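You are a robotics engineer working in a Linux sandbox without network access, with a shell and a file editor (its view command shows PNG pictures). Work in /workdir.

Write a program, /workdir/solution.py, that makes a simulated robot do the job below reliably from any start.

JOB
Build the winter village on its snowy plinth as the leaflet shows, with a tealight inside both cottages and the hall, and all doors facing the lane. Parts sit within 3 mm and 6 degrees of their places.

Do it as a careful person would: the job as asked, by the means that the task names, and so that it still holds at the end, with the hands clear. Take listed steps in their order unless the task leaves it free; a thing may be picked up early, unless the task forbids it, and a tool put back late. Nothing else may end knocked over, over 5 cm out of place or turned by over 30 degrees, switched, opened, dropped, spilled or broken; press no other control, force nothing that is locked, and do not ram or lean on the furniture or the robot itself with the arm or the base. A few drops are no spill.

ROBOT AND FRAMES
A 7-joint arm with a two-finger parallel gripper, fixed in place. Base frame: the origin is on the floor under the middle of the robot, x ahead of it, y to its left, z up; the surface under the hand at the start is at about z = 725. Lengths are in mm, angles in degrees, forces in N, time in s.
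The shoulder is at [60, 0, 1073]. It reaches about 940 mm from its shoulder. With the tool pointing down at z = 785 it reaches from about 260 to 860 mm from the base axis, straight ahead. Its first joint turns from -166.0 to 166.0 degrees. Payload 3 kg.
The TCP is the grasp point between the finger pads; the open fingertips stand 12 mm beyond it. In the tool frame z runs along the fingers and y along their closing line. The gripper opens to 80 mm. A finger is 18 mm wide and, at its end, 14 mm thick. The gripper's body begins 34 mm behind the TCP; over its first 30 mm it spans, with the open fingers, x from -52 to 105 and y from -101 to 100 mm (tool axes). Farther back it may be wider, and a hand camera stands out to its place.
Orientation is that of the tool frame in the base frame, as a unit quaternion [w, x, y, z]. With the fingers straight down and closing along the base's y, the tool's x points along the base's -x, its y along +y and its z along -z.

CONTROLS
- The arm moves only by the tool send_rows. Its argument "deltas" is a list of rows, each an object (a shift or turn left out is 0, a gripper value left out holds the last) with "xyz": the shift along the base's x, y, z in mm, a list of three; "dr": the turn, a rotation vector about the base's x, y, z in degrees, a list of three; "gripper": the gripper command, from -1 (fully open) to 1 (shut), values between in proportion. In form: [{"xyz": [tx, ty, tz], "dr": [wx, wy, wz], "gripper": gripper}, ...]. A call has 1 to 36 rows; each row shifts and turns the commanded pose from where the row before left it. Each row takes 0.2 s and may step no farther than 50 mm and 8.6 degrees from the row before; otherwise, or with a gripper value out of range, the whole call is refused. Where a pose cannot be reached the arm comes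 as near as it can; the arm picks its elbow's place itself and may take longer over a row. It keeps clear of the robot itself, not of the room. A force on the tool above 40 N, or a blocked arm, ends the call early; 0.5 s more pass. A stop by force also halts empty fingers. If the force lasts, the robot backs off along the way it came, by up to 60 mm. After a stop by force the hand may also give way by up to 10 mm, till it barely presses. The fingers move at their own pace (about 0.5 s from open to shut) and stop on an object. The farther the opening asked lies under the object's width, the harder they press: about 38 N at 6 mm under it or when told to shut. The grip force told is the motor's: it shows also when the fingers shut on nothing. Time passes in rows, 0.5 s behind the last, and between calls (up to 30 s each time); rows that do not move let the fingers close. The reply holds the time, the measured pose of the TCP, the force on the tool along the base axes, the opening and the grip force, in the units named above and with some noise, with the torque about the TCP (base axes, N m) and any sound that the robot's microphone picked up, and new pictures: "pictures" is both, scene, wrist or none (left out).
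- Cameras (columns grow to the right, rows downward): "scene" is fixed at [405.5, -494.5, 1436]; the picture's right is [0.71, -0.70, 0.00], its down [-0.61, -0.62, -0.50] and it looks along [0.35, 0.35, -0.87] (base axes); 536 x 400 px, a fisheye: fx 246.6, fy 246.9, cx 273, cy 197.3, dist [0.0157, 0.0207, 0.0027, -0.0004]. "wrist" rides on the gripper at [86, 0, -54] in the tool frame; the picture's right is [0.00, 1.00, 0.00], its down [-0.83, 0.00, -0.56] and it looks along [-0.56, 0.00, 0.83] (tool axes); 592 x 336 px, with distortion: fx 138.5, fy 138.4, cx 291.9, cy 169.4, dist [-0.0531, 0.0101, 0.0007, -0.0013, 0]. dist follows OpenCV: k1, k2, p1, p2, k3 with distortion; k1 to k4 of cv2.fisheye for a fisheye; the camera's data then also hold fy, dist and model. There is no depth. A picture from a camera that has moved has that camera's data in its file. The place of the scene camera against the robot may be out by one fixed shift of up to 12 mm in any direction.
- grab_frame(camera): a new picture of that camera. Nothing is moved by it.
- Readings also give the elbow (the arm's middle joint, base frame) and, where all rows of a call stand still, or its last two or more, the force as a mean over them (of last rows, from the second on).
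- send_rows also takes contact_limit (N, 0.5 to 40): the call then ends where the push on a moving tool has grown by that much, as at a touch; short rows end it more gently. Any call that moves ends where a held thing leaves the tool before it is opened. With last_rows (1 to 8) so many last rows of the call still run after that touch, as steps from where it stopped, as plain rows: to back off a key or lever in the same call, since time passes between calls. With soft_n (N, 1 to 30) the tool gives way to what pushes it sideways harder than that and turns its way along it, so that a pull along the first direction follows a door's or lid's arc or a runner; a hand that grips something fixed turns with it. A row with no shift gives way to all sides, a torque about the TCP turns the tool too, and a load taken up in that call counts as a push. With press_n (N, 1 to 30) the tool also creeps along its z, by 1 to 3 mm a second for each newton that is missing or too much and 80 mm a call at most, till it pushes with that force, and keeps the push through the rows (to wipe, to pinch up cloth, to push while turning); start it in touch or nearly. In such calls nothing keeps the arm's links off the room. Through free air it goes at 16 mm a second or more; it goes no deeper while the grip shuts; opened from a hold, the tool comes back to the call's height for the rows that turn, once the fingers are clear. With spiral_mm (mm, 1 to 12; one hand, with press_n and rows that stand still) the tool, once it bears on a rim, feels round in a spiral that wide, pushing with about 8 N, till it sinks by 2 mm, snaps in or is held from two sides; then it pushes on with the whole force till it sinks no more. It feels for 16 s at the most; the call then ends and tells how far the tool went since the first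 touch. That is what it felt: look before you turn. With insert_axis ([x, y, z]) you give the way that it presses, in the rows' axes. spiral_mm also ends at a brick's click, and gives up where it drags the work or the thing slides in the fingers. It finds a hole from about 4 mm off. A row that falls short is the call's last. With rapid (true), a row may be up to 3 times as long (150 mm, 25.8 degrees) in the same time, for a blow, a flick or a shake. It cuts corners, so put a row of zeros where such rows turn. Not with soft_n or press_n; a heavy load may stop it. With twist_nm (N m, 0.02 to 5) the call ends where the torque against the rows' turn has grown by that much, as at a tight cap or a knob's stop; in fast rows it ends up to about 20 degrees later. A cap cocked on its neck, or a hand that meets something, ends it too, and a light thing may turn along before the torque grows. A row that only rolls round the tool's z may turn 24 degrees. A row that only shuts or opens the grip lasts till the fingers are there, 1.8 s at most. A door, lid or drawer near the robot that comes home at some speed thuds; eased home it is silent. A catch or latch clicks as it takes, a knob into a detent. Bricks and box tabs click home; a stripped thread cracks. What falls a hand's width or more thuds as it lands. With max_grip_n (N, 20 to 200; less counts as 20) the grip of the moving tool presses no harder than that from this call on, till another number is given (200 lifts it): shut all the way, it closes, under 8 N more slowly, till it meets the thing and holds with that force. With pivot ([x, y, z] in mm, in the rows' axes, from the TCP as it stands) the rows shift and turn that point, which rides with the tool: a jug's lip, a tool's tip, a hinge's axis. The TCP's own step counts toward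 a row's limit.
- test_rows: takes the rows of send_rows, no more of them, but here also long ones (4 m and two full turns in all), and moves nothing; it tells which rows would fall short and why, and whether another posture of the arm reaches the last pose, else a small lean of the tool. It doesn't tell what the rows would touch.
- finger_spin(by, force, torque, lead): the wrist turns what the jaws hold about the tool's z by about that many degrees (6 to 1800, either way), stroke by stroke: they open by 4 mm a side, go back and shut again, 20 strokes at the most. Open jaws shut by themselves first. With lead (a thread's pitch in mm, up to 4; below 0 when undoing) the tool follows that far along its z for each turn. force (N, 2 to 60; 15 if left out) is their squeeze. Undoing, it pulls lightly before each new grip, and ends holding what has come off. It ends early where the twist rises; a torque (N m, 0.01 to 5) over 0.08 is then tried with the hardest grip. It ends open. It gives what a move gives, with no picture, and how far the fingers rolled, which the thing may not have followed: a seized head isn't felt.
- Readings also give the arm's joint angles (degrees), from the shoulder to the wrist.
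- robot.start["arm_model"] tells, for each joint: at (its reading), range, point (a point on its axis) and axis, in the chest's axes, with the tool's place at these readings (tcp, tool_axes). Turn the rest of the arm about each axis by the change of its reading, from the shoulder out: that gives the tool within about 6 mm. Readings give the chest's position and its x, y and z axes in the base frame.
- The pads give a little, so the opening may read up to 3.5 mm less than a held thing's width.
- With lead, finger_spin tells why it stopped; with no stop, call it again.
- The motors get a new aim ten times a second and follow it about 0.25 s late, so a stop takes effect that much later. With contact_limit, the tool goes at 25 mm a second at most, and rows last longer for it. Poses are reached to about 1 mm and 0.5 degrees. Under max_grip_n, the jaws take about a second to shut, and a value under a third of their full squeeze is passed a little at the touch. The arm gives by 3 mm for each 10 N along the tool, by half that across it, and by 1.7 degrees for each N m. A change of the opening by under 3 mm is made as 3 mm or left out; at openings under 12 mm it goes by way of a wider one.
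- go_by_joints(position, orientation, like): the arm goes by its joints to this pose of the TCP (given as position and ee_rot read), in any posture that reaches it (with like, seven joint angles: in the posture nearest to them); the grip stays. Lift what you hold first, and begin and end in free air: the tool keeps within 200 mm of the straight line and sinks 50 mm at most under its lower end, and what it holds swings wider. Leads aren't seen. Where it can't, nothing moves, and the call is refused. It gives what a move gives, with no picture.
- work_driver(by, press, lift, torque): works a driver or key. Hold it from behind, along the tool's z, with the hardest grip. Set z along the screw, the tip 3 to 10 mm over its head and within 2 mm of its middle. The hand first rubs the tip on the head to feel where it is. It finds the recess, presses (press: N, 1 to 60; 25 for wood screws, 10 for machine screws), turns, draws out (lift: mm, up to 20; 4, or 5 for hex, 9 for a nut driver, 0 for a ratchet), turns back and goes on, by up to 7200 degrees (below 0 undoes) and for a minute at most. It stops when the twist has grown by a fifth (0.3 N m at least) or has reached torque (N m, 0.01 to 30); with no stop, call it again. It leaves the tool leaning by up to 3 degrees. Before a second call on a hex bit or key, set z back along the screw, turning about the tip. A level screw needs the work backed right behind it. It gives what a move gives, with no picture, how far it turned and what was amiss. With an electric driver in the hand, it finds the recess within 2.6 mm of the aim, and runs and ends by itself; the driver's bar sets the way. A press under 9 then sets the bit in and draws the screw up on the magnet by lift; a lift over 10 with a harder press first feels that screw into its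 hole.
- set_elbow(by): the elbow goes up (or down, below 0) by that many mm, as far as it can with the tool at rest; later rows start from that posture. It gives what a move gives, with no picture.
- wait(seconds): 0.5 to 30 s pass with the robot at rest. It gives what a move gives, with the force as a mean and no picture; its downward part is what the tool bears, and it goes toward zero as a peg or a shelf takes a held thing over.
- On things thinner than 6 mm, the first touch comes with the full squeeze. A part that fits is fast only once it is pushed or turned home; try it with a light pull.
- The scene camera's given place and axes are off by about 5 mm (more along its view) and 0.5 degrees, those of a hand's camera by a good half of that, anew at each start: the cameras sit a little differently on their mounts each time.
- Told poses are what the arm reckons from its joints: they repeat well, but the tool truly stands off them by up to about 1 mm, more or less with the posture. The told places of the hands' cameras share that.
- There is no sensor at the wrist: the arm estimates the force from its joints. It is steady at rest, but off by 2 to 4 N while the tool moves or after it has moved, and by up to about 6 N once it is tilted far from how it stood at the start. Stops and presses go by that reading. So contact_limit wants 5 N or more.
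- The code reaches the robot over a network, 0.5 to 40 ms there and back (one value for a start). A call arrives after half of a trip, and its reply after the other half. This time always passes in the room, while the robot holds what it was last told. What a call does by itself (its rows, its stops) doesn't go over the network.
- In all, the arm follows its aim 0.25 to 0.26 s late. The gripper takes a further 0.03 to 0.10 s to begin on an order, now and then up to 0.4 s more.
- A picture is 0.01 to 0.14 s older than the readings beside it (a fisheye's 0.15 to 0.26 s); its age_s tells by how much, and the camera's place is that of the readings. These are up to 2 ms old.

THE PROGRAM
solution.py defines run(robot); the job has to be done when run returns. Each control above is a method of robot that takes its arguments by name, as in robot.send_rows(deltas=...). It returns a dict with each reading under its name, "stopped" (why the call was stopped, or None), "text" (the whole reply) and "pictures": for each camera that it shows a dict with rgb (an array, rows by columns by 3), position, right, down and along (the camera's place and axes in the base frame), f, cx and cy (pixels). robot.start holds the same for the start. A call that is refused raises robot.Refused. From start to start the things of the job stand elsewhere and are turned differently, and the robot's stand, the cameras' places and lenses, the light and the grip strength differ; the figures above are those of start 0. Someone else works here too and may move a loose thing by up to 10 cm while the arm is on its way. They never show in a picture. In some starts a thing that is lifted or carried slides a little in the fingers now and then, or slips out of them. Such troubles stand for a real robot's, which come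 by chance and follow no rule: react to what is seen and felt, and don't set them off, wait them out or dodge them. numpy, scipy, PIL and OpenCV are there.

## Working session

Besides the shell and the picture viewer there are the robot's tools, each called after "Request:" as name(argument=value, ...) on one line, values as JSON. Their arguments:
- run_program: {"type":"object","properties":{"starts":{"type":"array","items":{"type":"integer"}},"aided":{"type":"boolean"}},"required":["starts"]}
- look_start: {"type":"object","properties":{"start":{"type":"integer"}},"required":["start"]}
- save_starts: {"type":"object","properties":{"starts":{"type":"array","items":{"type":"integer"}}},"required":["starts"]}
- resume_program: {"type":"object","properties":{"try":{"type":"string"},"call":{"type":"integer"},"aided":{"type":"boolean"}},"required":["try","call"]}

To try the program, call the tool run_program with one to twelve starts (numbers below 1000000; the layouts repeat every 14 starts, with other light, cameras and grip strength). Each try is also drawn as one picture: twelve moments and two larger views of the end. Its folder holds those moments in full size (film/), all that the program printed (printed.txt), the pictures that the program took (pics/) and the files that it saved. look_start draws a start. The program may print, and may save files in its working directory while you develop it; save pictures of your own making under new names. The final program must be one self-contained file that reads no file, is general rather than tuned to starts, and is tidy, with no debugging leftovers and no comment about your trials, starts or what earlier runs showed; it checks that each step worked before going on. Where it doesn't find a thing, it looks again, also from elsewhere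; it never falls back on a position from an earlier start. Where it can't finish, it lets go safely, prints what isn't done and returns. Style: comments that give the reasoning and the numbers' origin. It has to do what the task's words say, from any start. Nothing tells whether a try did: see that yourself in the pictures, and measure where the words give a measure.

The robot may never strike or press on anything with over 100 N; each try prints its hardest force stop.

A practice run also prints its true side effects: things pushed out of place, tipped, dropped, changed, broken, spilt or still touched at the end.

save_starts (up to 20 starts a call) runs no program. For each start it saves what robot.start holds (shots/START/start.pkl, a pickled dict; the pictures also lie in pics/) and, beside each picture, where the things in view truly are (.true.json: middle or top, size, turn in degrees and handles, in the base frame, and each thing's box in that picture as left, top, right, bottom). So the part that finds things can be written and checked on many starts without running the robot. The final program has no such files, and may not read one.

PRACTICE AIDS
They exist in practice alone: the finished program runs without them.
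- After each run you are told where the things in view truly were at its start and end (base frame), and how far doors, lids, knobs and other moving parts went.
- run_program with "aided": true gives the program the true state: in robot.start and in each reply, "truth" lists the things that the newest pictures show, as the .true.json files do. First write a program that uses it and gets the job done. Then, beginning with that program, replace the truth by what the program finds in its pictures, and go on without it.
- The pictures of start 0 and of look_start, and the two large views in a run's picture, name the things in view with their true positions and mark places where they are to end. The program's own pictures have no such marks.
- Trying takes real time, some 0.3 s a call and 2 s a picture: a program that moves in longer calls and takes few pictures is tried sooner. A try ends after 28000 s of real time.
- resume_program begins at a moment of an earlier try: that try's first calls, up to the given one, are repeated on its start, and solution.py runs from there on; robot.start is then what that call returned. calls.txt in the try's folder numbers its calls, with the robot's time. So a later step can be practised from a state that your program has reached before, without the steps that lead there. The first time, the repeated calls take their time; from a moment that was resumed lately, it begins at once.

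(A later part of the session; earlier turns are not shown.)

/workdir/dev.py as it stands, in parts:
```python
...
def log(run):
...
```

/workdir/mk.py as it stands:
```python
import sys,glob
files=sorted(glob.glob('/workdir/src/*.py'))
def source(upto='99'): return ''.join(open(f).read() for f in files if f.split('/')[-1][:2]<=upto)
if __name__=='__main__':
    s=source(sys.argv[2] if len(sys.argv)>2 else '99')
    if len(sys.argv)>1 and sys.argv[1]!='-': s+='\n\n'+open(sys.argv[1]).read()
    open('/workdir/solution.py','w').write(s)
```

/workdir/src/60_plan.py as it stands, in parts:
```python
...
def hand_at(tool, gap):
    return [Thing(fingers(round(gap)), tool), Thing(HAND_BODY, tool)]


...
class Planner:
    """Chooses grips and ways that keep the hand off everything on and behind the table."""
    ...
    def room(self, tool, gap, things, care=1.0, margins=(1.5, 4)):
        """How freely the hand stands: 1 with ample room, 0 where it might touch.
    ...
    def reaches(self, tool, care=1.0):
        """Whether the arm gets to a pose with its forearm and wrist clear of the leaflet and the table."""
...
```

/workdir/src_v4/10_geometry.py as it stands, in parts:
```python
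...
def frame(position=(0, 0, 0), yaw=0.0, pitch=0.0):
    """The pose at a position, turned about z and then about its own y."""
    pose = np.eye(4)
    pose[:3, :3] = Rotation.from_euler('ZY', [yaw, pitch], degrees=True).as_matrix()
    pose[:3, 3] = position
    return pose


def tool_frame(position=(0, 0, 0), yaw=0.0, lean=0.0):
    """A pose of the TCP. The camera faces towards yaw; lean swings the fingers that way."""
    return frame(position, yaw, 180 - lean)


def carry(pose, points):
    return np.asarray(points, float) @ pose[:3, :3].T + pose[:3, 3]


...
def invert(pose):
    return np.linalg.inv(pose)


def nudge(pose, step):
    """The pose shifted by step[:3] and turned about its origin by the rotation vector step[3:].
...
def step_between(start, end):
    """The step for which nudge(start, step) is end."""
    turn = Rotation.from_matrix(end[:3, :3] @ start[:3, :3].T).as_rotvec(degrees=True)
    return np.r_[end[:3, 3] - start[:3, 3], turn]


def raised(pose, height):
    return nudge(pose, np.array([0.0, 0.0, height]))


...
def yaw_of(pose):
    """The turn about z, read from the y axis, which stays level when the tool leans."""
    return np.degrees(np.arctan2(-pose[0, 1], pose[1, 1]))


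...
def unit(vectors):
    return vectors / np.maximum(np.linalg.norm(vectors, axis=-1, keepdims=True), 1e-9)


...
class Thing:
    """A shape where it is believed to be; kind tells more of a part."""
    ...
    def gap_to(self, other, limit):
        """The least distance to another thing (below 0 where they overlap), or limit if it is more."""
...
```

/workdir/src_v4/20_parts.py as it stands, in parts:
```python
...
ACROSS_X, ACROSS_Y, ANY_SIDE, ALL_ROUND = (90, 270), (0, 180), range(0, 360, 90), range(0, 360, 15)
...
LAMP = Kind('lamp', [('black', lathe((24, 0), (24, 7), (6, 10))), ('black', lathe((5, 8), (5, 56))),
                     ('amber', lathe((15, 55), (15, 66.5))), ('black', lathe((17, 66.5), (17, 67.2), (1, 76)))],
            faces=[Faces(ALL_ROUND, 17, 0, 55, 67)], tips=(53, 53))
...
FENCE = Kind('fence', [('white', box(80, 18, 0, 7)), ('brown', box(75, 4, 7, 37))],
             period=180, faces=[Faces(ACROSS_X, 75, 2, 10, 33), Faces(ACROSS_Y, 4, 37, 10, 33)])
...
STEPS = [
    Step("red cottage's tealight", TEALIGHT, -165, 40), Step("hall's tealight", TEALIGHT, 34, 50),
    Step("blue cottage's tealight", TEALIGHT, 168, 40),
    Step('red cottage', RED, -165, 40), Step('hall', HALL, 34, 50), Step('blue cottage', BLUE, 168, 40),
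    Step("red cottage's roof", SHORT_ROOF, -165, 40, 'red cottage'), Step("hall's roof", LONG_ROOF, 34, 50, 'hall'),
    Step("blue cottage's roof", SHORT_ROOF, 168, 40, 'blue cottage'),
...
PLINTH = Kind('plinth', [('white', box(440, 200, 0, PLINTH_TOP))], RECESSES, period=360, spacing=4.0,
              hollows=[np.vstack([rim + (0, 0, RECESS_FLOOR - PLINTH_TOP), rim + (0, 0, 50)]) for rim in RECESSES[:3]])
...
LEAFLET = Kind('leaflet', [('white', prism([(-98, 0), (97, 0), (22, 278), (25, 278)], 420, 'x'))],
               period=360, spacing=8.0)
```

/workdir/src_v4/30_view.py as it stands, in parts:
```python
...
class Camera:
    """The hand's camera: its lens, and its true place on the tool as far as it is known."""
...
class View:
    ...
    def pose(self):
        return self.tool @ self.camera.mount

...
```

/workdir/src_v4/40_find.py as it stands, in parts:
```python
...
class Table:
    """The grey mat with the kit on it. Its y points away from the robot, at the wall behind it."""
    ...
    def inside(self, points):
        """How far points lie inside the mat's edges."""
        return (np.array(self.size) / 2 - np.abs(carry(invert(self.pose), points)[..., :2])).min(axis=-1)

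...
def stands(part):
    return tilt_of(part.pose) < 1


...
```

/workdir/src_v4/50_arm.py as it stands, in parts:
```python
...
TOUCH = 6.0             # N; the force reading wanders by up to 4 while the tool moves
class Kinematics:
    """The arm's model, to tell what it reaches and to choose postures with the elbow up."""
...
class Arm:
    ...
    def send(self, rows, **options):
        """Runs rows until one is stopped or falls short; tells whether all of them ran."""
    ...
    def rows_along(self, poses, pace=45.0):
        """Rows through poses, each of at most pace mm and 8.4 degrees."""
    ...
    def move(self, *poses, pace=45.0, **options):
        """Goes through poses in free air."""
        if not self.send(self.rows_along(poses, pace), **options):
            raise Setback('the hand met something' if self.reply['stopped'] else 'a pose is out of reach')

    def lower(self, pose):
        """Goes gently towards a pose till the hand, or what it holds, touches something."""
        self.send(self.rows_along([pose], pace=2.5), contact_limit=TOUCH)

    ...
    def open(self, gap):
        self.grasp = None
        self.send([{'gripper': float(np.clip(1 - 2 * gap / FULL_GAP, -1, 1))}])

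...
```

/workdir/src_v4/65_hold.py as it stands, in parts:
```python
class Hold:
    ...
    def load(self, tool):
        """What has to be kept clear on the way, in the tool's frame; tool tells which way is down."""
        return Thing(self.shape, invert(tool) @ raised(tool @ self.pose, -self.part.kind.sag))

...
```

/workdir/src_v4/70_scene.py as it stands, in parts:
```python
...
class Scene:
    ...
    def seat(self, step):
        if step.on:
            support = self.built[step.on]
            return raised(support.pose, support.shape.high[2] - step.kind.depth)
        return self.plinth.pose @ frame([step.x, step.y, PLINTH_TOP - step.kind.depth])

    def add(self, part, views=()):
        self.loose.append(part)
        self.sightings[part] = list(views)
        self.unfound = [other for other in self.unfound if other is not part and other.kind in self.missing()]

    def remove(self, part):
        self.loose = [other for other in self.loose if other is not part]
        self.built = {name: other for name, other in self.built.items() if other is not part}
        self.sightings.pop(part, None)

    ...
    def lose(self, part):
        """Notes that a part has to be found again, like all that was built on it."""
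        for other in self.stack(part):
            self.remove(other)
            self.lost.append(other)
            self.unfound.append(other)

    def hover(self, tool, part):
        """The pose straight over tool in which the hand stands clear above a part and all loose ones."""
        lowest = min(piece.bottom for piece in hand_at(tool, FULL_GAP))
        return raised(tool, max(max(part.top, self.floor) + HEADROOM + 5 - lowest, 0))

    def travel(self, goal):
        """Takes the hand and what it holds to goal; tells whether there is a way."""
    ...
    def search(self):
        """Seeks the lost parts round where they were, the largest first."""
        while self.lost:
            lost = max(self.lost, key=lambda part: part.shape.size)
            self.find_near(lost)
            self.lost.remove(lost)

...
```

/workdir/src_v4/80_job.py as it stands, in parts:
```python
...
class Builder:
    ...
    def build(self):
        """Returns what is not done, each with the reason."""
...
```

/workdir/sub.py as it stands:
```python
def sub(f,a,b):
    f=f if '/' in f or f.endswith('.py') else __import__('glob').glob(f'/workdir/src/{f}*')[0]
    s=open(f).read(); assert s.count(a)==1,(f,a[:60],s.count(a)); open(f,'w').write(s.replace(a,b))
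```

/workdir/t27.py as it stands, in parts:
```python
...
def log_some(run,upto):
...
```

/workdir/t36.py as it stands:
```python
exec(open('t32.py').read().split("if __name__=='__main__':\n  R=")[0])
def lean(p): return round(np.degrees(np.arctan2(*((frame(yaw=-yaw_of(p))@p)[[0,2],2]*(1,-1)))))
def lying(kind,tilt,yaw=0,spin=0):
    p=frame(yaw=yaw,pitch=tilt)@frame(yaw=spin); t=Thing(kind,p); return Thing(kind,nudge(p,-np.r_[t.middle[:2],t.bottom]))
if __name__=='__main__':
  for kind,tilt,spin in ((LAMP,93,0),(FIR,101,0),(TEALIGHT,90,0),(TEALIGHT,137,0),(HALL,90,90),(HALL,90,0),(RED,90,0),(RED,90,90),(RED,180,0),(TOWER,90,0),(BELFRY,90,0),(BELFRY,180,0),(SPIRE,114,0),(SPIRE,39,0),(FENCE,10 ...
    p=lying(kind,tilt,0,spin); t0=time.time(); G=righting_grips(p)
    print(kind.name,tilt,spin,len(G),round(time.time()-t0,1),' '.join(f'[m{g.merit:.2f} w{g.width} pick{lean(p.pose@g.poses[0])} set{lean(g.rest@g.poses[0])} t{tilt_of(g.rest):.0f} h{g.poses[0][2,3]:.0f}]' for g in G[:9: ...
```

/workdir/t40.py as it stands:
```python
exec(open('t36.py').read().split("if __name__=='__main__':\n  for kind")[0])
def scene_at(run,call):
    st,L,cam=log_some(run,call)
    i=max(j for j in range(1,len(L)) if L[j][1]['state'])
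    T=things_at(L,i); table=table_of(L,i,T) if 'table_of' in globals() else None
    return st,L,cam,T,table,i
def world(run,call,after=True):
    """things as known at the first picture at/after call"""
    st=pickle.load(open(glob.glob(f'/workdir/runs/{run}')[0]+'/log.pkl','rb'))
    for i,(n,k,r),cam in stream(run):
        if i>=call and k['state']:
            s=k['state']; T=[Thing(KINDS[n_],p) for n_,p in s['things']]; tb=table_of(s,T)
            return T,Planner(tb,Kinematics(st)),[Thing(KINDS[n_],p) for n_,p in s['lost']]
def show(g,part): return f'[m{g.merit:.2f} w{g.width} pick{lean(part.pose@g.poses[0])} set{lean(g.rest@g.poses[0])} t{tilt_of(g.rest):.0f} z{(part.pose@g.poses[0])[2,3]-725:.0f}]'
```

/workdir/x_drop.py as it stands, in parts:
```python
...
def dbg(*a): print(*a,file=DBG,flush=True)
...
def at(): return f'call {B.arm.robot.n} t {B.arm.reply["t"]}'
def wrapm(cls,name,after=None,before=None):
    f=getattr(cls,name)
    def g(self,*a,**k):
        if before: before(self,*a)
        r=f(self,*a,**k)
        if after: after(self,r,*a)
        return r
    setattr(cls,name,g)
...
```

```bash
cd /workdir; sed -n 1,94p src/10_geometry.py; cat x_tmp.py | head -40; sed -n 1,12p t32.py | cut -c1-260; grep -n "def table_of" -A8 t3*.py | cut -c1-260; grep -n "class Table" -A22 src/40_find.py
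```

```text
# ---------------------------------------------------------------------------------- geometry

def frame(position=(0, 0, 0), yaw=0.0, pitch=0.0):
    """The pose at a position, turned about z and then about its own y."""
    pose = np.eye(4)
    pose[:3, :3] = Rotation.from_euler('ZY', [yaw, pitch], degrees=True).as_matrix()
    pose[:3, 3] = position
    return pose


def tool_frame(position=(0, 0, 0), yaw=0.0, lean=0.0):
    """A pose of the TCP. The camera faces towards yaw; lean swings the fingers that way."""
    return frame(position, yaw, 180 - lean)


def carry(pose, points):
    return np.asarray(points, float) @ pose[:3, :3].T + pose[:3, 3]


def carry_all(poses, points):
    """The points as each of many poses carries them."""
    return points @ poses[:, :3, :3].swapaxes(1, 2) + poses[:, None, :3, 3]


def invert(pose):
    return np.linalg.inv(pose)


def nudge(pose, step):
    """The pose shifted by step[:3] and turned about its origin by the rotation vector step[3:].

    Many steps give many poses.
    """
    moved = np.broadcast_to(pose, (*step.shape[:-1], 4, 4)).copy()
    moved[..., :3, 3] += step[..., :3]
    if step.shape[-1] > 3:
        moved[..., :3, :3] = Rotation.from_rotvec(step[..., 3:], degrees=True).as_matrix() @ pose[..., :3, :3]
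    return moved


def step_between(start, end):
    """The step for which nudge(start, step) is end."""
    turn = Rotation.from_matrix(end[:3, :3] @ start[:3, :3].T).as_rotvec(degrees=True)
    return np.r_[end[:3, 3] - start[:3, 3], turn]


def raised(pose, height):
    return nudge(pose, np.array([0.0, 0.0, height]))


def backed(tool, distance):
    """The tool drawn back along its fingers."""
    return nudge(tool, -distance * tool[:3, 2])


def yaw_of(pose):
    """The turn about z, read from the y axis, which stays level when the tool leans."""
    return np.degrees(np.arctan2(-pose[0, 1], pose[1, 1]))


def tilt_of(pose):
    return np.degrees(np.arccos(np.clip(pose[2, 2], -1, 1)))


def wrap(angle):
    return (angle + 180) % 360 - 180


def unit(vectors):
    return vectors / np.maximum(np.linalg.norm(vectors, axis=-1, keepdims=True), 1e-9)


def ramp(values, start, end):
    return np.clip((values - start) / (end - start), 0, 1)


def box(width, depth, bottom, top, x=0.0, y=0.0):
    return np.array([[x + i * width / 2, y + j * depth / 2, z]
                     for i in (-1, 1) for j in (-1, 1) for z in (bottom, top)])


def ring(diameter, z, x=0.0, y=0.0, corners=32):
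    angles = np.arange(corners) * 2 * np.pi / corners
    return np.c_[x + diameter / 2 * np.cos(angles), y + diameter / 2 * np.sin(angles),
                 np.full(corners, z)]


def rectangle(width, depth, z, x=0.0, y=0.0):
    return np.array([[x + i * width / 2, y + j * depth / 2, z]
                     for i, j in ((1, 1), (-1, 1), (-1, -1), (1, -1))])


def lathe(*profile):
import pickle, traceback, time
np.set_printoptions(suppress=True,precision=1,linewidth=200)
DBG=open('debug.txt','w')
def dbg(*a): print(*a,file=DBG,flush=True)
NAMES={'snowy plinth':PLINTH,'battery tealight':TEALIGHT,'red cottage':RED,'blue cottage':BLUE,'short snowy roof':SHORT_ROOF,'long snowy roof':LONG_ROOF,'cream church hall':HALL,'cream church tower':TOWER,'brown belfry':BELFRY,'teal spire':SPIRE,'green wooden fir':FIR,'black lamp post':LAMP,'brown picket fence':FENCE,'winter village leaflet':LEAFLET}
class Spy:
    def __init__(s,robot): s.r=robot; s.start=robot.start; s.Refused=robot.Refused; s.log=[]; s.n=0; s.tag=''
    def __getattr__(s,name):
        def call(**k):
            r=getattr(s.r,name)(**k); s.n+=1
            if name!='test_rows':
                s.log.append((name,dict(k,tag=s.tag),r))
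                extra=[l for l in r['text'].split('\n') if l.split(':')[0] not in ('t','position','ee_rot','wrist_force','wrist_torque','finger_gap','finger_force','joint angles','elbow','chest position','chest axes','truth') and 'pics/' not in l and 'joints allow' not in l and not l.startswith('truth') and 'mean' not in l and 'stops so far' not in l and not l.startswith('stopped')]
                if (r['stopped'] and 'as was asked' not in r['stopped']) or extra: dbg('   [',s.n,name,'t',r['t'],(r['stopped'] or '')[:70],extra,r['position'],r['wrist_force'],r['finger_gap'],']')
            return r
        return call
def lean(p): return round(np.degrees(np.arcsin((frame(yaw=-yaw_of(p))@p)[0,2])))
def true_of(reply,thing,far=40):
    c=[t for t in reply.get('truth',[]) if NAMES.get(t['name']) is thing.kind]
    if not c: return None
    t=min(c,key=lambda t:np.linalg.norm(np.array(t['centre'])-thing.middle))
    return t if np.linalg.norm(np.array(t['centre'])-thing.middle)<far else None
def err(reply,thing):
    t=true_of(reply,thing)
    if t is None: return 'no truth'
    P=360 if thing.kind.front else thing.kind.period
    return f"err {thing.middle[:2]-t['centre'][:2]} z {thing.pose[2,3]-t['foot_top_z'][0]:.1f} yaw {((yaw_of(thing.pose)-t['yaw']+P/2)%P-P/2 if P else 0):.1f} tilt {t['tilt']}"
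def wrapm(name,after):
    f=getattr(Builder,name)
    def g(self,*a,**k):
        r=f(self,*a,**k); after(self,r,*a); return r
    setattr(Builder,name,g)
wrapm('survey',lambda b,r:dbg('survey',len(b.loose),'level',round(b.level,2),'mount',step_between(b.arm.camera.told_mount,b.arm.camera.mount).round(2).tolist(),'plinth',err(b.arm.reply,b.plinth)))
def picked(b,r,part,plan):
    dbg(f' pick {part.kind.name} call {b.arm.robot.n} t {b.arm.reply["t"]} {r} merit {plan.merit:.2f} lean {lean(plan.grip)} h {plan.grip[2,3]:.0f} gap {b.arm.gap} of {plan.width}')
    if r:
        b.arm.robot.tag='ref'; b.arm.look(); b.arm.robot.tag=''
wrapm('pick',picked)
wrapm('place',lambda b,r,step,plan:dbg(f' placed {step.name} call {b.arm.robot.n} t {b.arm.reply["t"]} off',step_between(b.seat(step),b.built[step.name].pose)[:3],err(b.arm.reply,b.built[step.name])))
wrapm('seek',lambda b,r,kinds,around,views:dbg('   SEEK',[k.name for k in kinds],around,len(b.loose),'now',b.loose[-1].middle,'call',b.arm.robot.n))
import sys,re
A2=sys.argv
exec(open('t30.py').read().split("if __name__=='__main__':\n    st,L,cam=log_some('022")[0])
def stream(run):
    import ast
    d=glob.glob(f'/workdir/runs/{run}')[0]; f=open(d+'/log.pkl','rb'); st=pickle.load(f); cam=Camera(st)
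    m=re.search(r'mount (\[.*?\])',open(d+'/debug.txt').read()); cam.mount=nudge(cam.told_mount,np.array(ast.literal_eval(m.group(1))))
    i=0
    while True:
        try: e=pickle.load(f)
        except Exception: return
        i+=1; yield i,e,cam
t30.py:4:def table_of(state,things):
t30.py-5-    t=Table.__new__(Table); t.pose,t.size,t.cast=state['table']; t.plinth=things[0]; t.leaflet=[things[1]]; return t
t30.py-6-def spots_round(table,p,chance,n=6000,r=70):
t30.py-7-    s=p+chance.normal(0,r,(n,3)); s[:,2]=table.pose[2,3]
t30.py-8-    s[:,2]+=PLINTH_TOP*(table.plinth.shape.distance(carry(invert(table.plinth.pose),s)+(0,0,10))<0)
t30.py-9-    return s[table.inside(s)>0]
t30.py-10-if __name__=='__main__':
t30.py-11-    st,L,cam=log_some('022_start30',452)
t30.py-12-    I=[442,445,448,451]; V=[View(cam,L[i][2]) for i in I]
78:class Table:
79-    """The grey mat with the kit on it. Its y points away from the robot, at the wall behind it."""
80-
81-    def __init__(self, plinth, views, shoulder):
82-        self.plinth, self.leaflet = plinth, []
83-        away = np.sign(plinth.pose[:2, 1] @ (plinth.pose[:2, 3] - shoulder[:2]))
84-        self.pose, self.size = frame(plinth.pose[:3, 3], yaw_of(plinth.pose) + 90 - 90 * away), (900, 400)
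85-        # The light's colour is the same in all pictures, and the snow shows it.
86-        snow = np.median(np.vstack([self.snow_in(view) for view in views]), axis=0)
87-        self.cast = snow / snow[1]
88-
89-    def snow_in(self, view):
90-        points = raised(self.plinth.pose, PLINTH_TOP)
91-        points = grid(points, 420, 180, 15).reshape(-1, 3)
92-        return sample(view.light, view.project(points[view.shows(points)]))
93-
94-    def colour(self, view, name):
95-        """How well each pixel of the view has the colour (0 to 1)."""
96-        if view.colours is None:
97-            light = view.light / self.cast
98-            light = np.log(light / self.exposure(view, light) + 0.02)
99-            red, blue, shade = light[..., 0] - light[..., 1], light[..., 2] - light[..., 1], light.mean(axis=2)
100-            strength, hue = np.hypot(red, blue), np.degrees(np.arctan2(blue, red))
```

```bash
cd /workdir; cat > /tmp/e1.py <<'EOF'
import sys; sys.path.insert(0,'/workdir')
from sub import sub
sub('60','''STRIDE = 25.0 ''','''PUSH = 30.0             # so far a part is pushed when the fingers cannot get round it
STRIDE = 25.0 ''')
sub('60','''    def route(self, start, goal, gap, things, floor, load=None):''','''    def plan_push(self, part, things):
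        """The first and last pose of shut fingers that push a part to where it has more room; or None."""
        others, ways = [thing for thing in things if thing is not part], []
        for heading in range(0, 360, 15):
            way = frame(yaw=heading)[:3, 0]
            # Lifted a little, the part does not count as meeting what it rests on.
            moved = [Thing(part.kind, nudge(part.pose, share * PUSH * way + (0, 0, 3))) for share in (0.3, 0.6, 1)]
            gaps = [min(thing.gap_to(other, PUSH) for other in others) for thing in moved]
            if min(gaps) > 0 and self.table.inside(moved[-1].middle) > 60:
                ways.append((gaps[-1] + self.chance.uniform(0, 8), heading, way))
        for _, heading, way in sorted(ways, key=lambda entry: -entry[0]):
            # The fingers reach 9 ahead of the TCP, and their shanks 11.
            behind = part.middle + way * (((part.corners - part.middle) @ way).min() - 17)
            for tips, turn in itertools.product(np.arange(part.bottom + 4, part.top - 2, 2), (0, 180)):
                start = tool_frame([*behind[:2], tips + 12], heading + turn)
                poses = [nudge(start, distance * way) for distance in np.linspace(0, PUSH + 8, 4)]
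                if (all(self.room(pose, 0, others) for pose in poses) and self.room(start, 0, [part])
                        and any(hand_at(pose, 0)[0].gap_to(part, 1) < 0 for pose in poses[:-1])
                        and all(self.reaches(pose) for pose in (start, poses[-1], raised(start, 100)))):
                    return start, poses[-1]
        return None

    def route(self, start, goal, gap, things, floor, load=None):''')
sub('80','''    def insert(self, step, turn):''','''    def push(self, part):
        """Pushes a fallen part into the open, where it may come to lie better; tells whether it could."""
        arm, scene = self.arm, self.scene
        poses = not stands(part) and scene.planner.plan_push(part, scene.things)
        if not poses or not scene.travel(scene.hover(poses[0], part)):
            return False
        arm.open(0)
        scene.lose(part)
        if arm.send(arm.rows_along(poses[:1]), contact_limit=TOUCH):
            arm.lower(poses[1])
        back = nudge(arm.aim, 3 * unit(poses[0][:3, 3] - poses[1][:3, 3]))
        arm.move(back, back, scene.hover(back, part), pace=20)
        return True

    def insert(self, step, turn):''')
sub('80','''        self.buried = None
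        return False

    def make_way''','''        self.buried = None
        return self.push(part)

    def make_way''')
EOF
python /tmp/e1.py; grep -n "def stands" -A4 src/*.py; cat > t47.py <<'EOF'
exec(open('t40.py').read())
for run,call,kind in (('026_start31',475,FENCE),('026_start31',510,FENCE),('026_start31',541,FENCE),('025_start31',525,FENCE),('025_start31',783,LAMP),('025_start36',1660,LAMP)):
    T,P,lost=world(run,call)
    part=[t for t in T+lost if t.kind is kind and not stands(t)][0]
    t0=time.process_time(); p=P.plan_push(part,T); into=invert(T[0].pose)
    print(run,call,carry(into,part.middle),p and [carry(into,q[:3,3]) for q in p],round(time.process_time()-t0,1))
EOF
python t47.py
cat > x_resume.py <<'EOF'

# resume harness: takes the scene from an earlier try's log
import glob,re,ast
def main(b):
    d=glob.glob('/workdir/runs/'+FROM)[0]; f=open(d+'/log.pkl','rb'); st=pickle.load(f); i=0
    while True:
        n,k,r=pickle.load(f); i+=1
        if i>=STATE_AT and k['state']: s=k['state']; break
    K={x.kind.name:x.kind for x in STEPS}; K.update(plinth=PLINTH,leaflet=LEAFLET)
    T=[Thing(K[n],p) for n,p in s['things']]; sc=b.scene
    b.arm.kinematics=Kinematics(st); cam=b.arm.camera=Camera(st)
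    cam.mount=nudge(cam.told_mount,np.array(ast.literal_eval(re.search(r'mount (\[.*?\])',open(d+'/debug.txt').read()).group(1))))
    dbg('survey 0 level 0 mount',step_between(cam.told_mount,cam.mount).round(2).tolist())
    t=Table.__new__(Table); t.pose,t.size,t.cast=s['table']; t.plinth=T[0]; t.leaflet=[T[1]]
    sc.table,sc.plinth,sc.planner=t,T[0],Planner(t,b.arm.kinematics); rest=T[2:]
    for step in STEPS:
        if step.on is None or step.on in sc.built:
            m=[x for x in rest if x.kind is step.kind and np.linalg.norm(x.pose[:3,3]-sc.seat(step)[:3,3])<3]
            if m: sc.built[step.name]=m[0]; rest.remove(m[0])
    for x in rest: sc.add(x)
    for n,p in s['lost']: x=Thing(K[n],p); sc.lost.append(x); sc.unfound.append(x)
    sc.survey=lambda turn:None
    return b.build()
wrapm(Builder,'push',lambda b,r,part:dbg('NOTE push',part.kind.name,r,at()))
EOF
grep -n "class Camera" -A22 src/30_view.py | head -40; grep -n "^ *45[6-9]\|^ *46[0-3]" runs/026_start31/calls.txt | cut -c1-200
```

```text
src/40_find.py:284:def stands(part):
src/40_find.py-285-    return tilt_of(part.pose) < 1
src/40_find.py-286-
src/40_find.py-287-
src/40_find.py-288-def freedom(part, shift, turn):
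026_start31 475 [-229.17  -20.61   18.62] None 0.3
026_start31 510 [-231.48  -20.33   18.89] [array([-228.81,  -78.2 ,   36.42]), array([-230.56,  -40.24,   36.42])] 0.2
026_start31 541 [-229.    -20.11   16.32] None 0.2
025_start31 525 [-384.16   21.89    7.05] [array([-420.12,  -17.54,   14.95]), array([-394.51,   10.54,   14.95])] 0.0
025_start31 783 [151.59 -68.48  28.09] None 0.1
025_start36 1660 [-87.04 -42.33  28.23] None 0.1
7:class Camera:
8-    """The hand's camera: its lens, and its true place on the tool as far as it is known."""
9-
10-    def __init__(self, start):
11-        picture = start['pictures']['wrist']
12-        self.focal = np.array([picture['f'], picture.get('fy', picture['f'])])
13-        # The told centre counts from the first pixel's corner, arrays from its middle.
14-        self.centre = np.array([picture['cx'], picture['cy']]) - 0.5
15-        self.dist = np.array(picture['dist'], float)
16-        self.told_mount = frame(CAMERA_PLACE)
17-        self.told_mount[:3, :3] = told_pose(start)[:3, :3].T @ self.axes(picture)
18-        self.mount = self.told_mount.copy()
19-        rows, columns = picture['rgb'].shape[:2]
20-        self.all_rays = unit(self.rays(np.stack(np.meshgrid(np.arange(columns), np.arange(rows)), -1)))
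21-
22-    @staticmethod
23-    def axes(picture):
24-        return Rotation.from_matrix(np.c_[picture['right'], picture['down'], picture['along']]).as_matrix()
25-
26-    def project(self, points):
27-        """Pixels of points given in the camera's frame; those behind it fall far outside."""
28-        k1, k2, p1, p2, k3 = self.dist
29-        depth = np.maximum(points[..., 2], 1e-3)
456:456 779.5 s send_rows
457:457 783.1 s send_rows
458:458 785.0 s send_rows
459:459 786.1 s send_rows
460:460 787.2 s send_rows
461:461 788.5 s send_rows
462:462 789.2 s send_rows
463:463 792.9 s send_rows
```

```bash
cd /workdir; cat > /tmp/e1.py <<'EOF'
import sys; sys.path.insert(0,'/workdir')
from sub import sub
sub('60','''            # The fingers reach 9 ahead of the TCP, and their shanks 11.
            behind = part.middle + way * (((part.corners - part.middle) @ way).min() - 17)
            for tips, turn in itertools.product(np.arange(part.bottom + 4, part.top - 2, 2), (0, 180)):
                start = tool_frame([*behind[:2], tips + 12], heading + turn)
                poses = [nudge(start, distance * way) for distance in np.linspace(0, PUSH + 8, 4)]
''','''            rear = ((part.corners - part.middle) @ way).min()
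            for tips, aside, turn in itertools.product(np.arange(part.bottom + 4, part.top - 2, 3), (0, 22, -22), ANY_SIDE):
                # The shut fingers reach 9 or 14 ahead of the TCP, and start 7 short of the part.
                spot = carry(frame(part.middle, heading), [rear - (21 if turn % 180 else 16), aside, 0])
                start = tool_frame([*spot[:2], tips + 12], heading + turn)
                poses = [nudge(start, distance * way) for distance in np.linspace(0, PUSH + 7, 4)]
''')
EOF
python /tmp/e1.py; python t47.py; (cat x_stat.py; cat x_resume.py; echo "FROM='026_start31'; STATE_AT=460; CAP=500") > x_drop.py; python mk.py x_drop.py; python - <<'EOF'
exec(open('/workdir/t40.py').read())
st,L,cam=log_some('026_start31',464)
for i in range(455,464): print(i,L[i][0],L[i][2]['t'],L[i][2]['finger_gap'],bool(L[i][2]['pictures']))
EOF
```

```text
026_start31 475 [-229.17  -20.61   18.62] [array([-214.65,  -84.07,   36.54]), array([-234.61,  -52.92,   36.54])] 0.4
026_start31 510 [-231.48  -20.33   18.89] [array([-250.6 ,  -83.21,   20.42]), array([-252.3 ,  -46.25,   20.41])] 0.5
026_start31 541 [-229.    -20.11   16.32] None 0.7
025_start31 525 [-384.16   21.89    7.05] [array([-419.45,  -16.8 ,   14.95]), array([-394.51,   10.54,   14.95])] 0.0
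025_start31 783 [151.59 -68.48  28.09] None 0.1
025_start36 1660 [-87.04 -42.33  28.23] None 0.1
455 send_rows 779.5 75.3 True
456 send_rows 783.1 75.3 False
457 send_rows 786.1 0.0 False
458 send_rows 787.2 79.9 False
459 send_rows 788.5 79.9 False
460 send_rows 789.2 79.9 False
461 send_rows 792.9 79.9 False
462 send_rows 793.6 79.9 False
463 send_rows 794.3 79.9 True
```

```bash
cd /workdir; cat > t48.py <<'EOF'
exec(open('t40.py').read())
T,P,lost=world('026_start31',541)
part=[t for t in T+lost if t.kind is FENCE][0]; others=[t for t in T if t is not part]
heading=yaw_of(T[0].pose)+180; way=frame(yaw=heading)[:3,0]
moved = [Thing(part.kind, nudge(part.pose, share * PUSH * way + (0, 0, 3))) for share in (0.3, 0.6, 1)]
print([min(thing.gap_to(other, PUSH) for other in others) for thing in moved],P.table.inside(moved[-1].middle),part.bottom,part.top)
rear = ((part.corners - part.middle) @ way).min()
for tips, aside, turn in itertools.product(np.arange(part.bottom + 25, part.top - 2, 2), (0, 22, -22), ANY_SIDE):
    spot = carry(frame(part.middle, heading), [rear - (21 if turn % 180 else 16), aside, 0])
    start = tool_frame([*spot[:2], tips + 12], heading + turn)
    poses = [nudge(start, distance * way) for distance in np.linspace(0, PUSH + 7, 4)]
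    print(round(tips-725),aside,turn,[o.kind.name for o in others if not all(P.room(p,0,[o]) for p in poses)],round(P.room(start,0,[part]),1),[round(hand_at(pose, 0)[0].gap_to(part, 1),1) for pose in poses[:-1]],[P.reaches(pose) for pose in (start, poses[-1], raised(start, 100))])
EOF
python t48.py
```

```text
[np.float64(2.9331050456057426), np.float64(7.044483650715335), np.float64(19.04448362780323)] 153.58602074834255 723.1353963006906 753.4270855475288
23 0 0 ['plinth', 'red cottage', 'short roof'] 1.0 [1, np.float64(-1.2), np.float64(-1.9)] [True, True, True]
23 0 90 ['plinth', 'red cottage', 'short roof', 'spire'] 1.0 [1, np.float64(-1.5), np.float64(-1.9)] [True, True, True]
23 0 180 ['plinth', 'red cottage', 'short roof'] 1.0 [1, np.float64(-1.2), np.float64(-1.9)] [True, True, True]
23 0 270 ['plinth', 'red cottage', 'short roof', 'spire'] 1.0 [1, np.float64(-1.5), np.float64(-1.9)] [False, False, False]
23 22 0 ['plinth', 'red cottage', 'short roof'] 1.0 [1, np.float64(-1.4), np.float64(-1.7)] [True, True, True]
23 22 90 ['plinth', 'red cottage', 'short roof'] 1.0 [1, np.float64(-1.3), np.float64(-1.8)] [True, True, True]
23 22 180 ['plinth', 'red cottage', 'short roof'] 1.0 [1, np.float64(-1.4), np.float64(-1.7)] [True, True, True]
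23 22 270 ['plinth', 'red cottage', 'short roof'] 1.0 [1, np.float64(-1.3), np.float64(-1.8)] [False, False, False]
23 -22 0 ['plinth', 'red cottage', 'short roof'] 1.0 [1, np.float64(-0.1), np.float64(-1.7)] [True, True, True]
23 -22 90 ['plinth', 'red cottage', 'short roof', 'tower', 'spire'] 1.0 [1, np.float64(0.3), np.float64(-1.7)] [True, True, True]
23 -22 180 ['plinth', 'red cottage', 'short roof'] 1.0 [1, np.float64(-0.1), np.float64(-1.7)] [True, True, True]
23 -22 270 ['plinth', 'red cottage', 'short roof', 'tower', 'spire'] 1.0 [1, np.float64(0.3), np.float64(-1.7)] [False, False, False]
25 0 0 ['red cottage', 'short roof'] 1.0 [1, np.float64(-1.8), np.float64(-2.0)] [True, True, True]
25 0 90 ['red cottage', 'short roof', 'spire'] 1.0 [1, np.float64(-1.5), np.float64(-1.5)] [True, True, True]
25 0 180 ['red cottage', 'short roof'] 1.0 [1, np.float64(-1.8), np.float64(-2.0)] [True, True, True]
25 0 270 ['red cottage', 'short roof', 'spire'] 1.0 [1, np.float64(-1.5), np.float64(-1.5)] [False, False, False]
25 22 0 ['red cottage', 'short roof'] 1.0 [1, np.float64(-1.9), np.float64(-1.7)] [True, True, True]
25 22 90 ['short roof'] 1.0 [1, np.float64(-1.9), np.float64(-1.8)] [True, True, True]
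25 22 180 ['red cottage', 'short roof'] 1.0 [1, np.float64(-1.9), np.float64(-1.7)] [True, True, True]
25 22 270 ['red cottage', 'short roof'] 1.0 [1, np.float64(-1.9), np.float64(-1.8)] [False, False, False]
25 -22 0 ['red cottage', 'short roof'] 1.0 [1, np.float64(-0.5), np.float64(-1.6)] [True, True, True]
25 -22 90 ['red cottage', 'short roof', 'tower', 'spire'] 1.0 [1, np.float64(-0.3), np.float64(-1.7)] [True, True, True]
25 -22 180 ['red cottage', 'short roof'] 1.0 [1, np.float64(-0.5), np.float64(-1.6)] [True, True, True]
25 -22 270 ['red cottage', 'short roof', 'tower', 'spire'] 1.0 [1, np.float64(-0.3), np.float64(-1.7)] [False, False, False]
```

```bash
cd /workdir; cat > /tmp/e1.py <<'EOF'
import sys; sys.path.insert(0,'/workdir')
from sub import sub
sub('60','''            for tips, aside, turn in itertools.product(np.arange(part.bottom + 4, part.top - 2, 3), (0, 22, -22), ANY_SIDE):
''','''            heights = np.arange(part.bottom + 4, part.top - 2, 2)[:16]
            for aside, tips, turn in itertools.product((0, 18, -18, 36, -36), heights, ANY_SIDE):
''')
EOF
python /tmp/e1.py; python t47.py; (cat x_stat.py; cat x_resume.py; echo "FROM='026_start31'; STATE_AT=463; CAP=500") > x_drop.py; python mk.py x_drop.py
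```

```text
026_start31 475 [-229.17  -20.61   18.62] [array([-226.32,  -82.46,   35.54]), array([-228.03,  -45.5 ,   35.54])] 2.5
026_start31 510 [-231.48  -20.33   18.89] [array([-227.99,  -92.52,   36.42]), array([-247.94,  -61.37,   36.42])] 0.9
026_start31 541 [-229.    -20.11   16.32] [array([-244.81,  -89.21,   14.31]), array([-256.02,  -53.95,   14.31])] 1.8
025_start31 525 [-384.16   21.89    7.05] [array([-419.45,  -16.8 ,   14.95]), array([-394.51,   10.54,   14.95])] 0.0
025_start31 783 [151.59 -68.48  28.09] None 0.1
025_start36 1660 [-87.04 -42.33  28.23] None 0.1
```

Request:
resume_program(try="026_start31", call=464, aided=true)

```text
start 31: the program crashed; ended at 794 s after 0 calls; force stops 0; side effects: none; picture: runs/027_start31/film.png
truly, at the start (base frame, mm): snowy plinth middle [391.0, -161.0, 736.0], turned 87.0 degrees; battery tealight middle [629.0, -44.0, 743.0], turned 17.0 degrees; red cottage middle [642.0, -633.0, 756.0], turned -21.0 degrees; short snowy roof middle [336.0, -564.0, 754.0], turned -26.0 degrees; battery tealight middle [583.0, -125.0, 743.0], turned 174.0 degrees; cream church hall middle [312.0, 224.0, 756.0], turned 31.0 degrees; long snowy roof middle [478.0, 163.0, 755.0], turned -61.0 degrees; battery tealight middle [587.0, -342.0, 743.0], turned -122.0 degrees; blue cottage middle [679.0, 285.0, 756.0], turned 82.0 degrees; short snowy roof middle [414.0, -675.0, 754.0], turned 89.0 degrees; cream church tower middle [316.0, 350.0, 769.0], turned 3.0 degrees; brown belfry middle [610.0, 59.0, 744.0], turned -127.0 degrees; teal spire middle [567.0, 337.0, 756.0], turned -14.0 degrees; green wooden fir middle [641.0, -439.0, 762.0], turned -22.0 degrees; green wooden fir middle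 [594.0, -537.0, 762.0], turned -91.0 degrees; green wooden fir middle [718.0, -542.0, 762.0], turned 166.0 degrees
truly, at the end (base frame, mm): snowy plinth middle [391.0, -161.0, 736.0], turned 87.0 degrees; red cottage middle [343.0, -325.0, 771.0], turned 87.0 degrees; short snowy roof middle [359.0, 8.0, 824.0], turned -92.0 degrees; cream church hall middle [343.0, -126.0, 771.0], turned 87.0 degrees; long snowy roof middle [343.0, -126.0, 825.0], turned 87.0 degrees; short snowy roof middle [344.0, -325.0, 824.0], turned 87.0 degrees; cream church tower middle [338.0, -221.0, 784.0], turned 87.0 degrees; brown belfry middle [338.0, -221.0, 840.0], turned 178.0 degrees; teal spire middle [337.0, -222.0, 884.0], turned -92.0 degrees; green wooden fir middle [641.0, -439.0, 762.0], turned -22.0 degrees; green wooden fir middle [594.0, -537.0, 762.0], turned -91.0 degrees; green wooden fir middle [718.0, -542.0, 762.0], turned 166.0 degrees; black lamp post middle [433.0, -443.0, 763.0], turned -48.0 degrees; brown picket fence middle [400.0, -392.0, 744.0], turned 3.0 degrees
Traceback (most recent call last):
  File "solution.py", line 2474, in run
    RNG=np.random.default_rng(zlib.crc32(robot.start['pictures']['wrist']['rgb'].tobytes()))
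                                         ~~~~~~~~~~~~~~~~~~~~~~~^^^^^^^^^
KeyError: 'wrist'
```

```bash
cd /workdir; cat >> x_resume.py <<'EOF'
_run=run
def run(robot):
    st=pickle.load(open(glob.glob('/workdir/runs/'+FROM)[0]+'/log.pkl','rb'))
    now=dict(robot.start)
    class R:
        start=st; Refused=robot.Refused
        def __getattr__(s,n): return getattr(robot,n)
    _main=globals()['main']
    def main2(b): b.arm.reply=now; b.arm.aim=b.arm.pose; return _main(b)
    globals()['main']=main2
    _run(R())
EOF
(cat x_stat.py; cat x_resume.py; echo "FROM='026_start31'; STATE_AT=463; CAP=500") > x_drop.py; python mk.py x_drop.py
```

```text
(no output)
```

Request:
resume_program(try="026_start31", call=464, aided=true)

```text
start 31: the program ran to its end; ended at 1366 s after 322 calls; force stops 0; side effects: none; picture: runs/028_start31/film.png
truly, at the start (base frame, mm): snowy plinth middle [391.0, -161.0, 736.0], turned 87.0 degrees; battery tealight middle [629.0, -44.0, 743.0], turned 17.0 degrees; red cottage middle [642.0, -633.0, 756.0], turned -21.0 degrees; short snowy roof middle [336.0, -564.0, 754.0], turned -26.0 degrees; battery tealight middle [583.0, -125.0, 743.0], turned 174.0 degrees; cream church hall middle [312.0, 224.0, 756.0], turned 31.0 degrees; long snowy roof middle [478.0, 163.0, 755.0], turned -61.0 degrees; battery tealight middle [587.0, -342.0, 743.0], turned -122.0 degrees; blue cottage middle [679.0, 285.0, 756.0], turned 82.0 degrees; short snowy roof middle [414.0, -675.0, 754.0], turned 89.0 degrees; cream church tower middle [316.0, 350.0, 769.0], turned 3.0 degrees; brown belfry middle [610.0, 59.0, 744.0], turned -127.0 degrees; teal spire middle [567.0, 337.0, 756.0], turned -14.0 degrees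; green wooden fir middle [641.0, -439.0, 762.0], turned -22.0 degrees; green wooden fir middle [594.0, -537.0, 762.0], turned -91.0 degrees; green wooden fir middle [718.0, -542.0, 762.0], turned 166.0 degrees
truly, at the end (base frame, mm): snowy plinth middle [391.0, -161.0, 736.0], turned 87.0 degrees; red cottage middle [343.0, -325.0, 771.0], turned 87.0 degrees; short snowy roof middle [359.0, 8.0, 824.0], turned -92.0 degrees; cream church hall middle [343.0, -126.0, 771.0], turned 87.0 degrees; long snowy roof middle [343.0, -126.0, 825.0], turned 87.0 degrees; blue cottage middle [359.0, 8.0, 771.0], turned 87.0 degrees; short snowy roof middle [344.0, -325.0, 824.0], turned 87.0 degrees; cream church tower middle [338.0, -221.0, 784.0], turned 87.0 degrees; brown belfry middle [338.0, -222.0, 840.0], turned 178.0 degrees; teal spire middle [337.0, -222.0, 884.0], turned -92.0 degrees; green wooden fir middle [416.0, -54.0, 777.0], turned -55.0 degrees; green wooden fir middle [444.0, -354.0, 777.0], turned 12.0 degrees; green wooden fir middle [461.0, 20.0, 777.0], turned -1.0 degrees; black lamp post middle [447.0, -282.0, 777.0], turned -35.0 degrees; black lamp post middle [462.0, -89.0, 777.0], turned -90.0 degrees; brown picket fence middle [451.0, -199.0, 759.0], turned 88.0 degrees
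{}
cpu 114 built 18 calls 322 + 0
```

```bash
cd /workdir; python ev.py 028_start31 | cut -c1-1500
```

```text
== 028_start31 6 | last:  INSPECTED call 320 t 1355.8 18
survey 0 l; seek fence@15 m0.93 e3 t54/48; lost fence@18 e3 t54/48; NOTE push fence True call 21 t 840.5; seek fence@36 m0.93 e3 t80/61; aside@54 t0; aside@73 t80; seek fence@88 m0.96 e1 t103/103; aside@111 t27; seek fence@129 m0.71 e1 t0/0; slid fir@279 3.1 e3 t0/0; slid fir@282 3.1 e2 t0/0; spiral@286
```

```bash
cd /workdir; python mk.py x_stat.py
```

```text
(no output)
```

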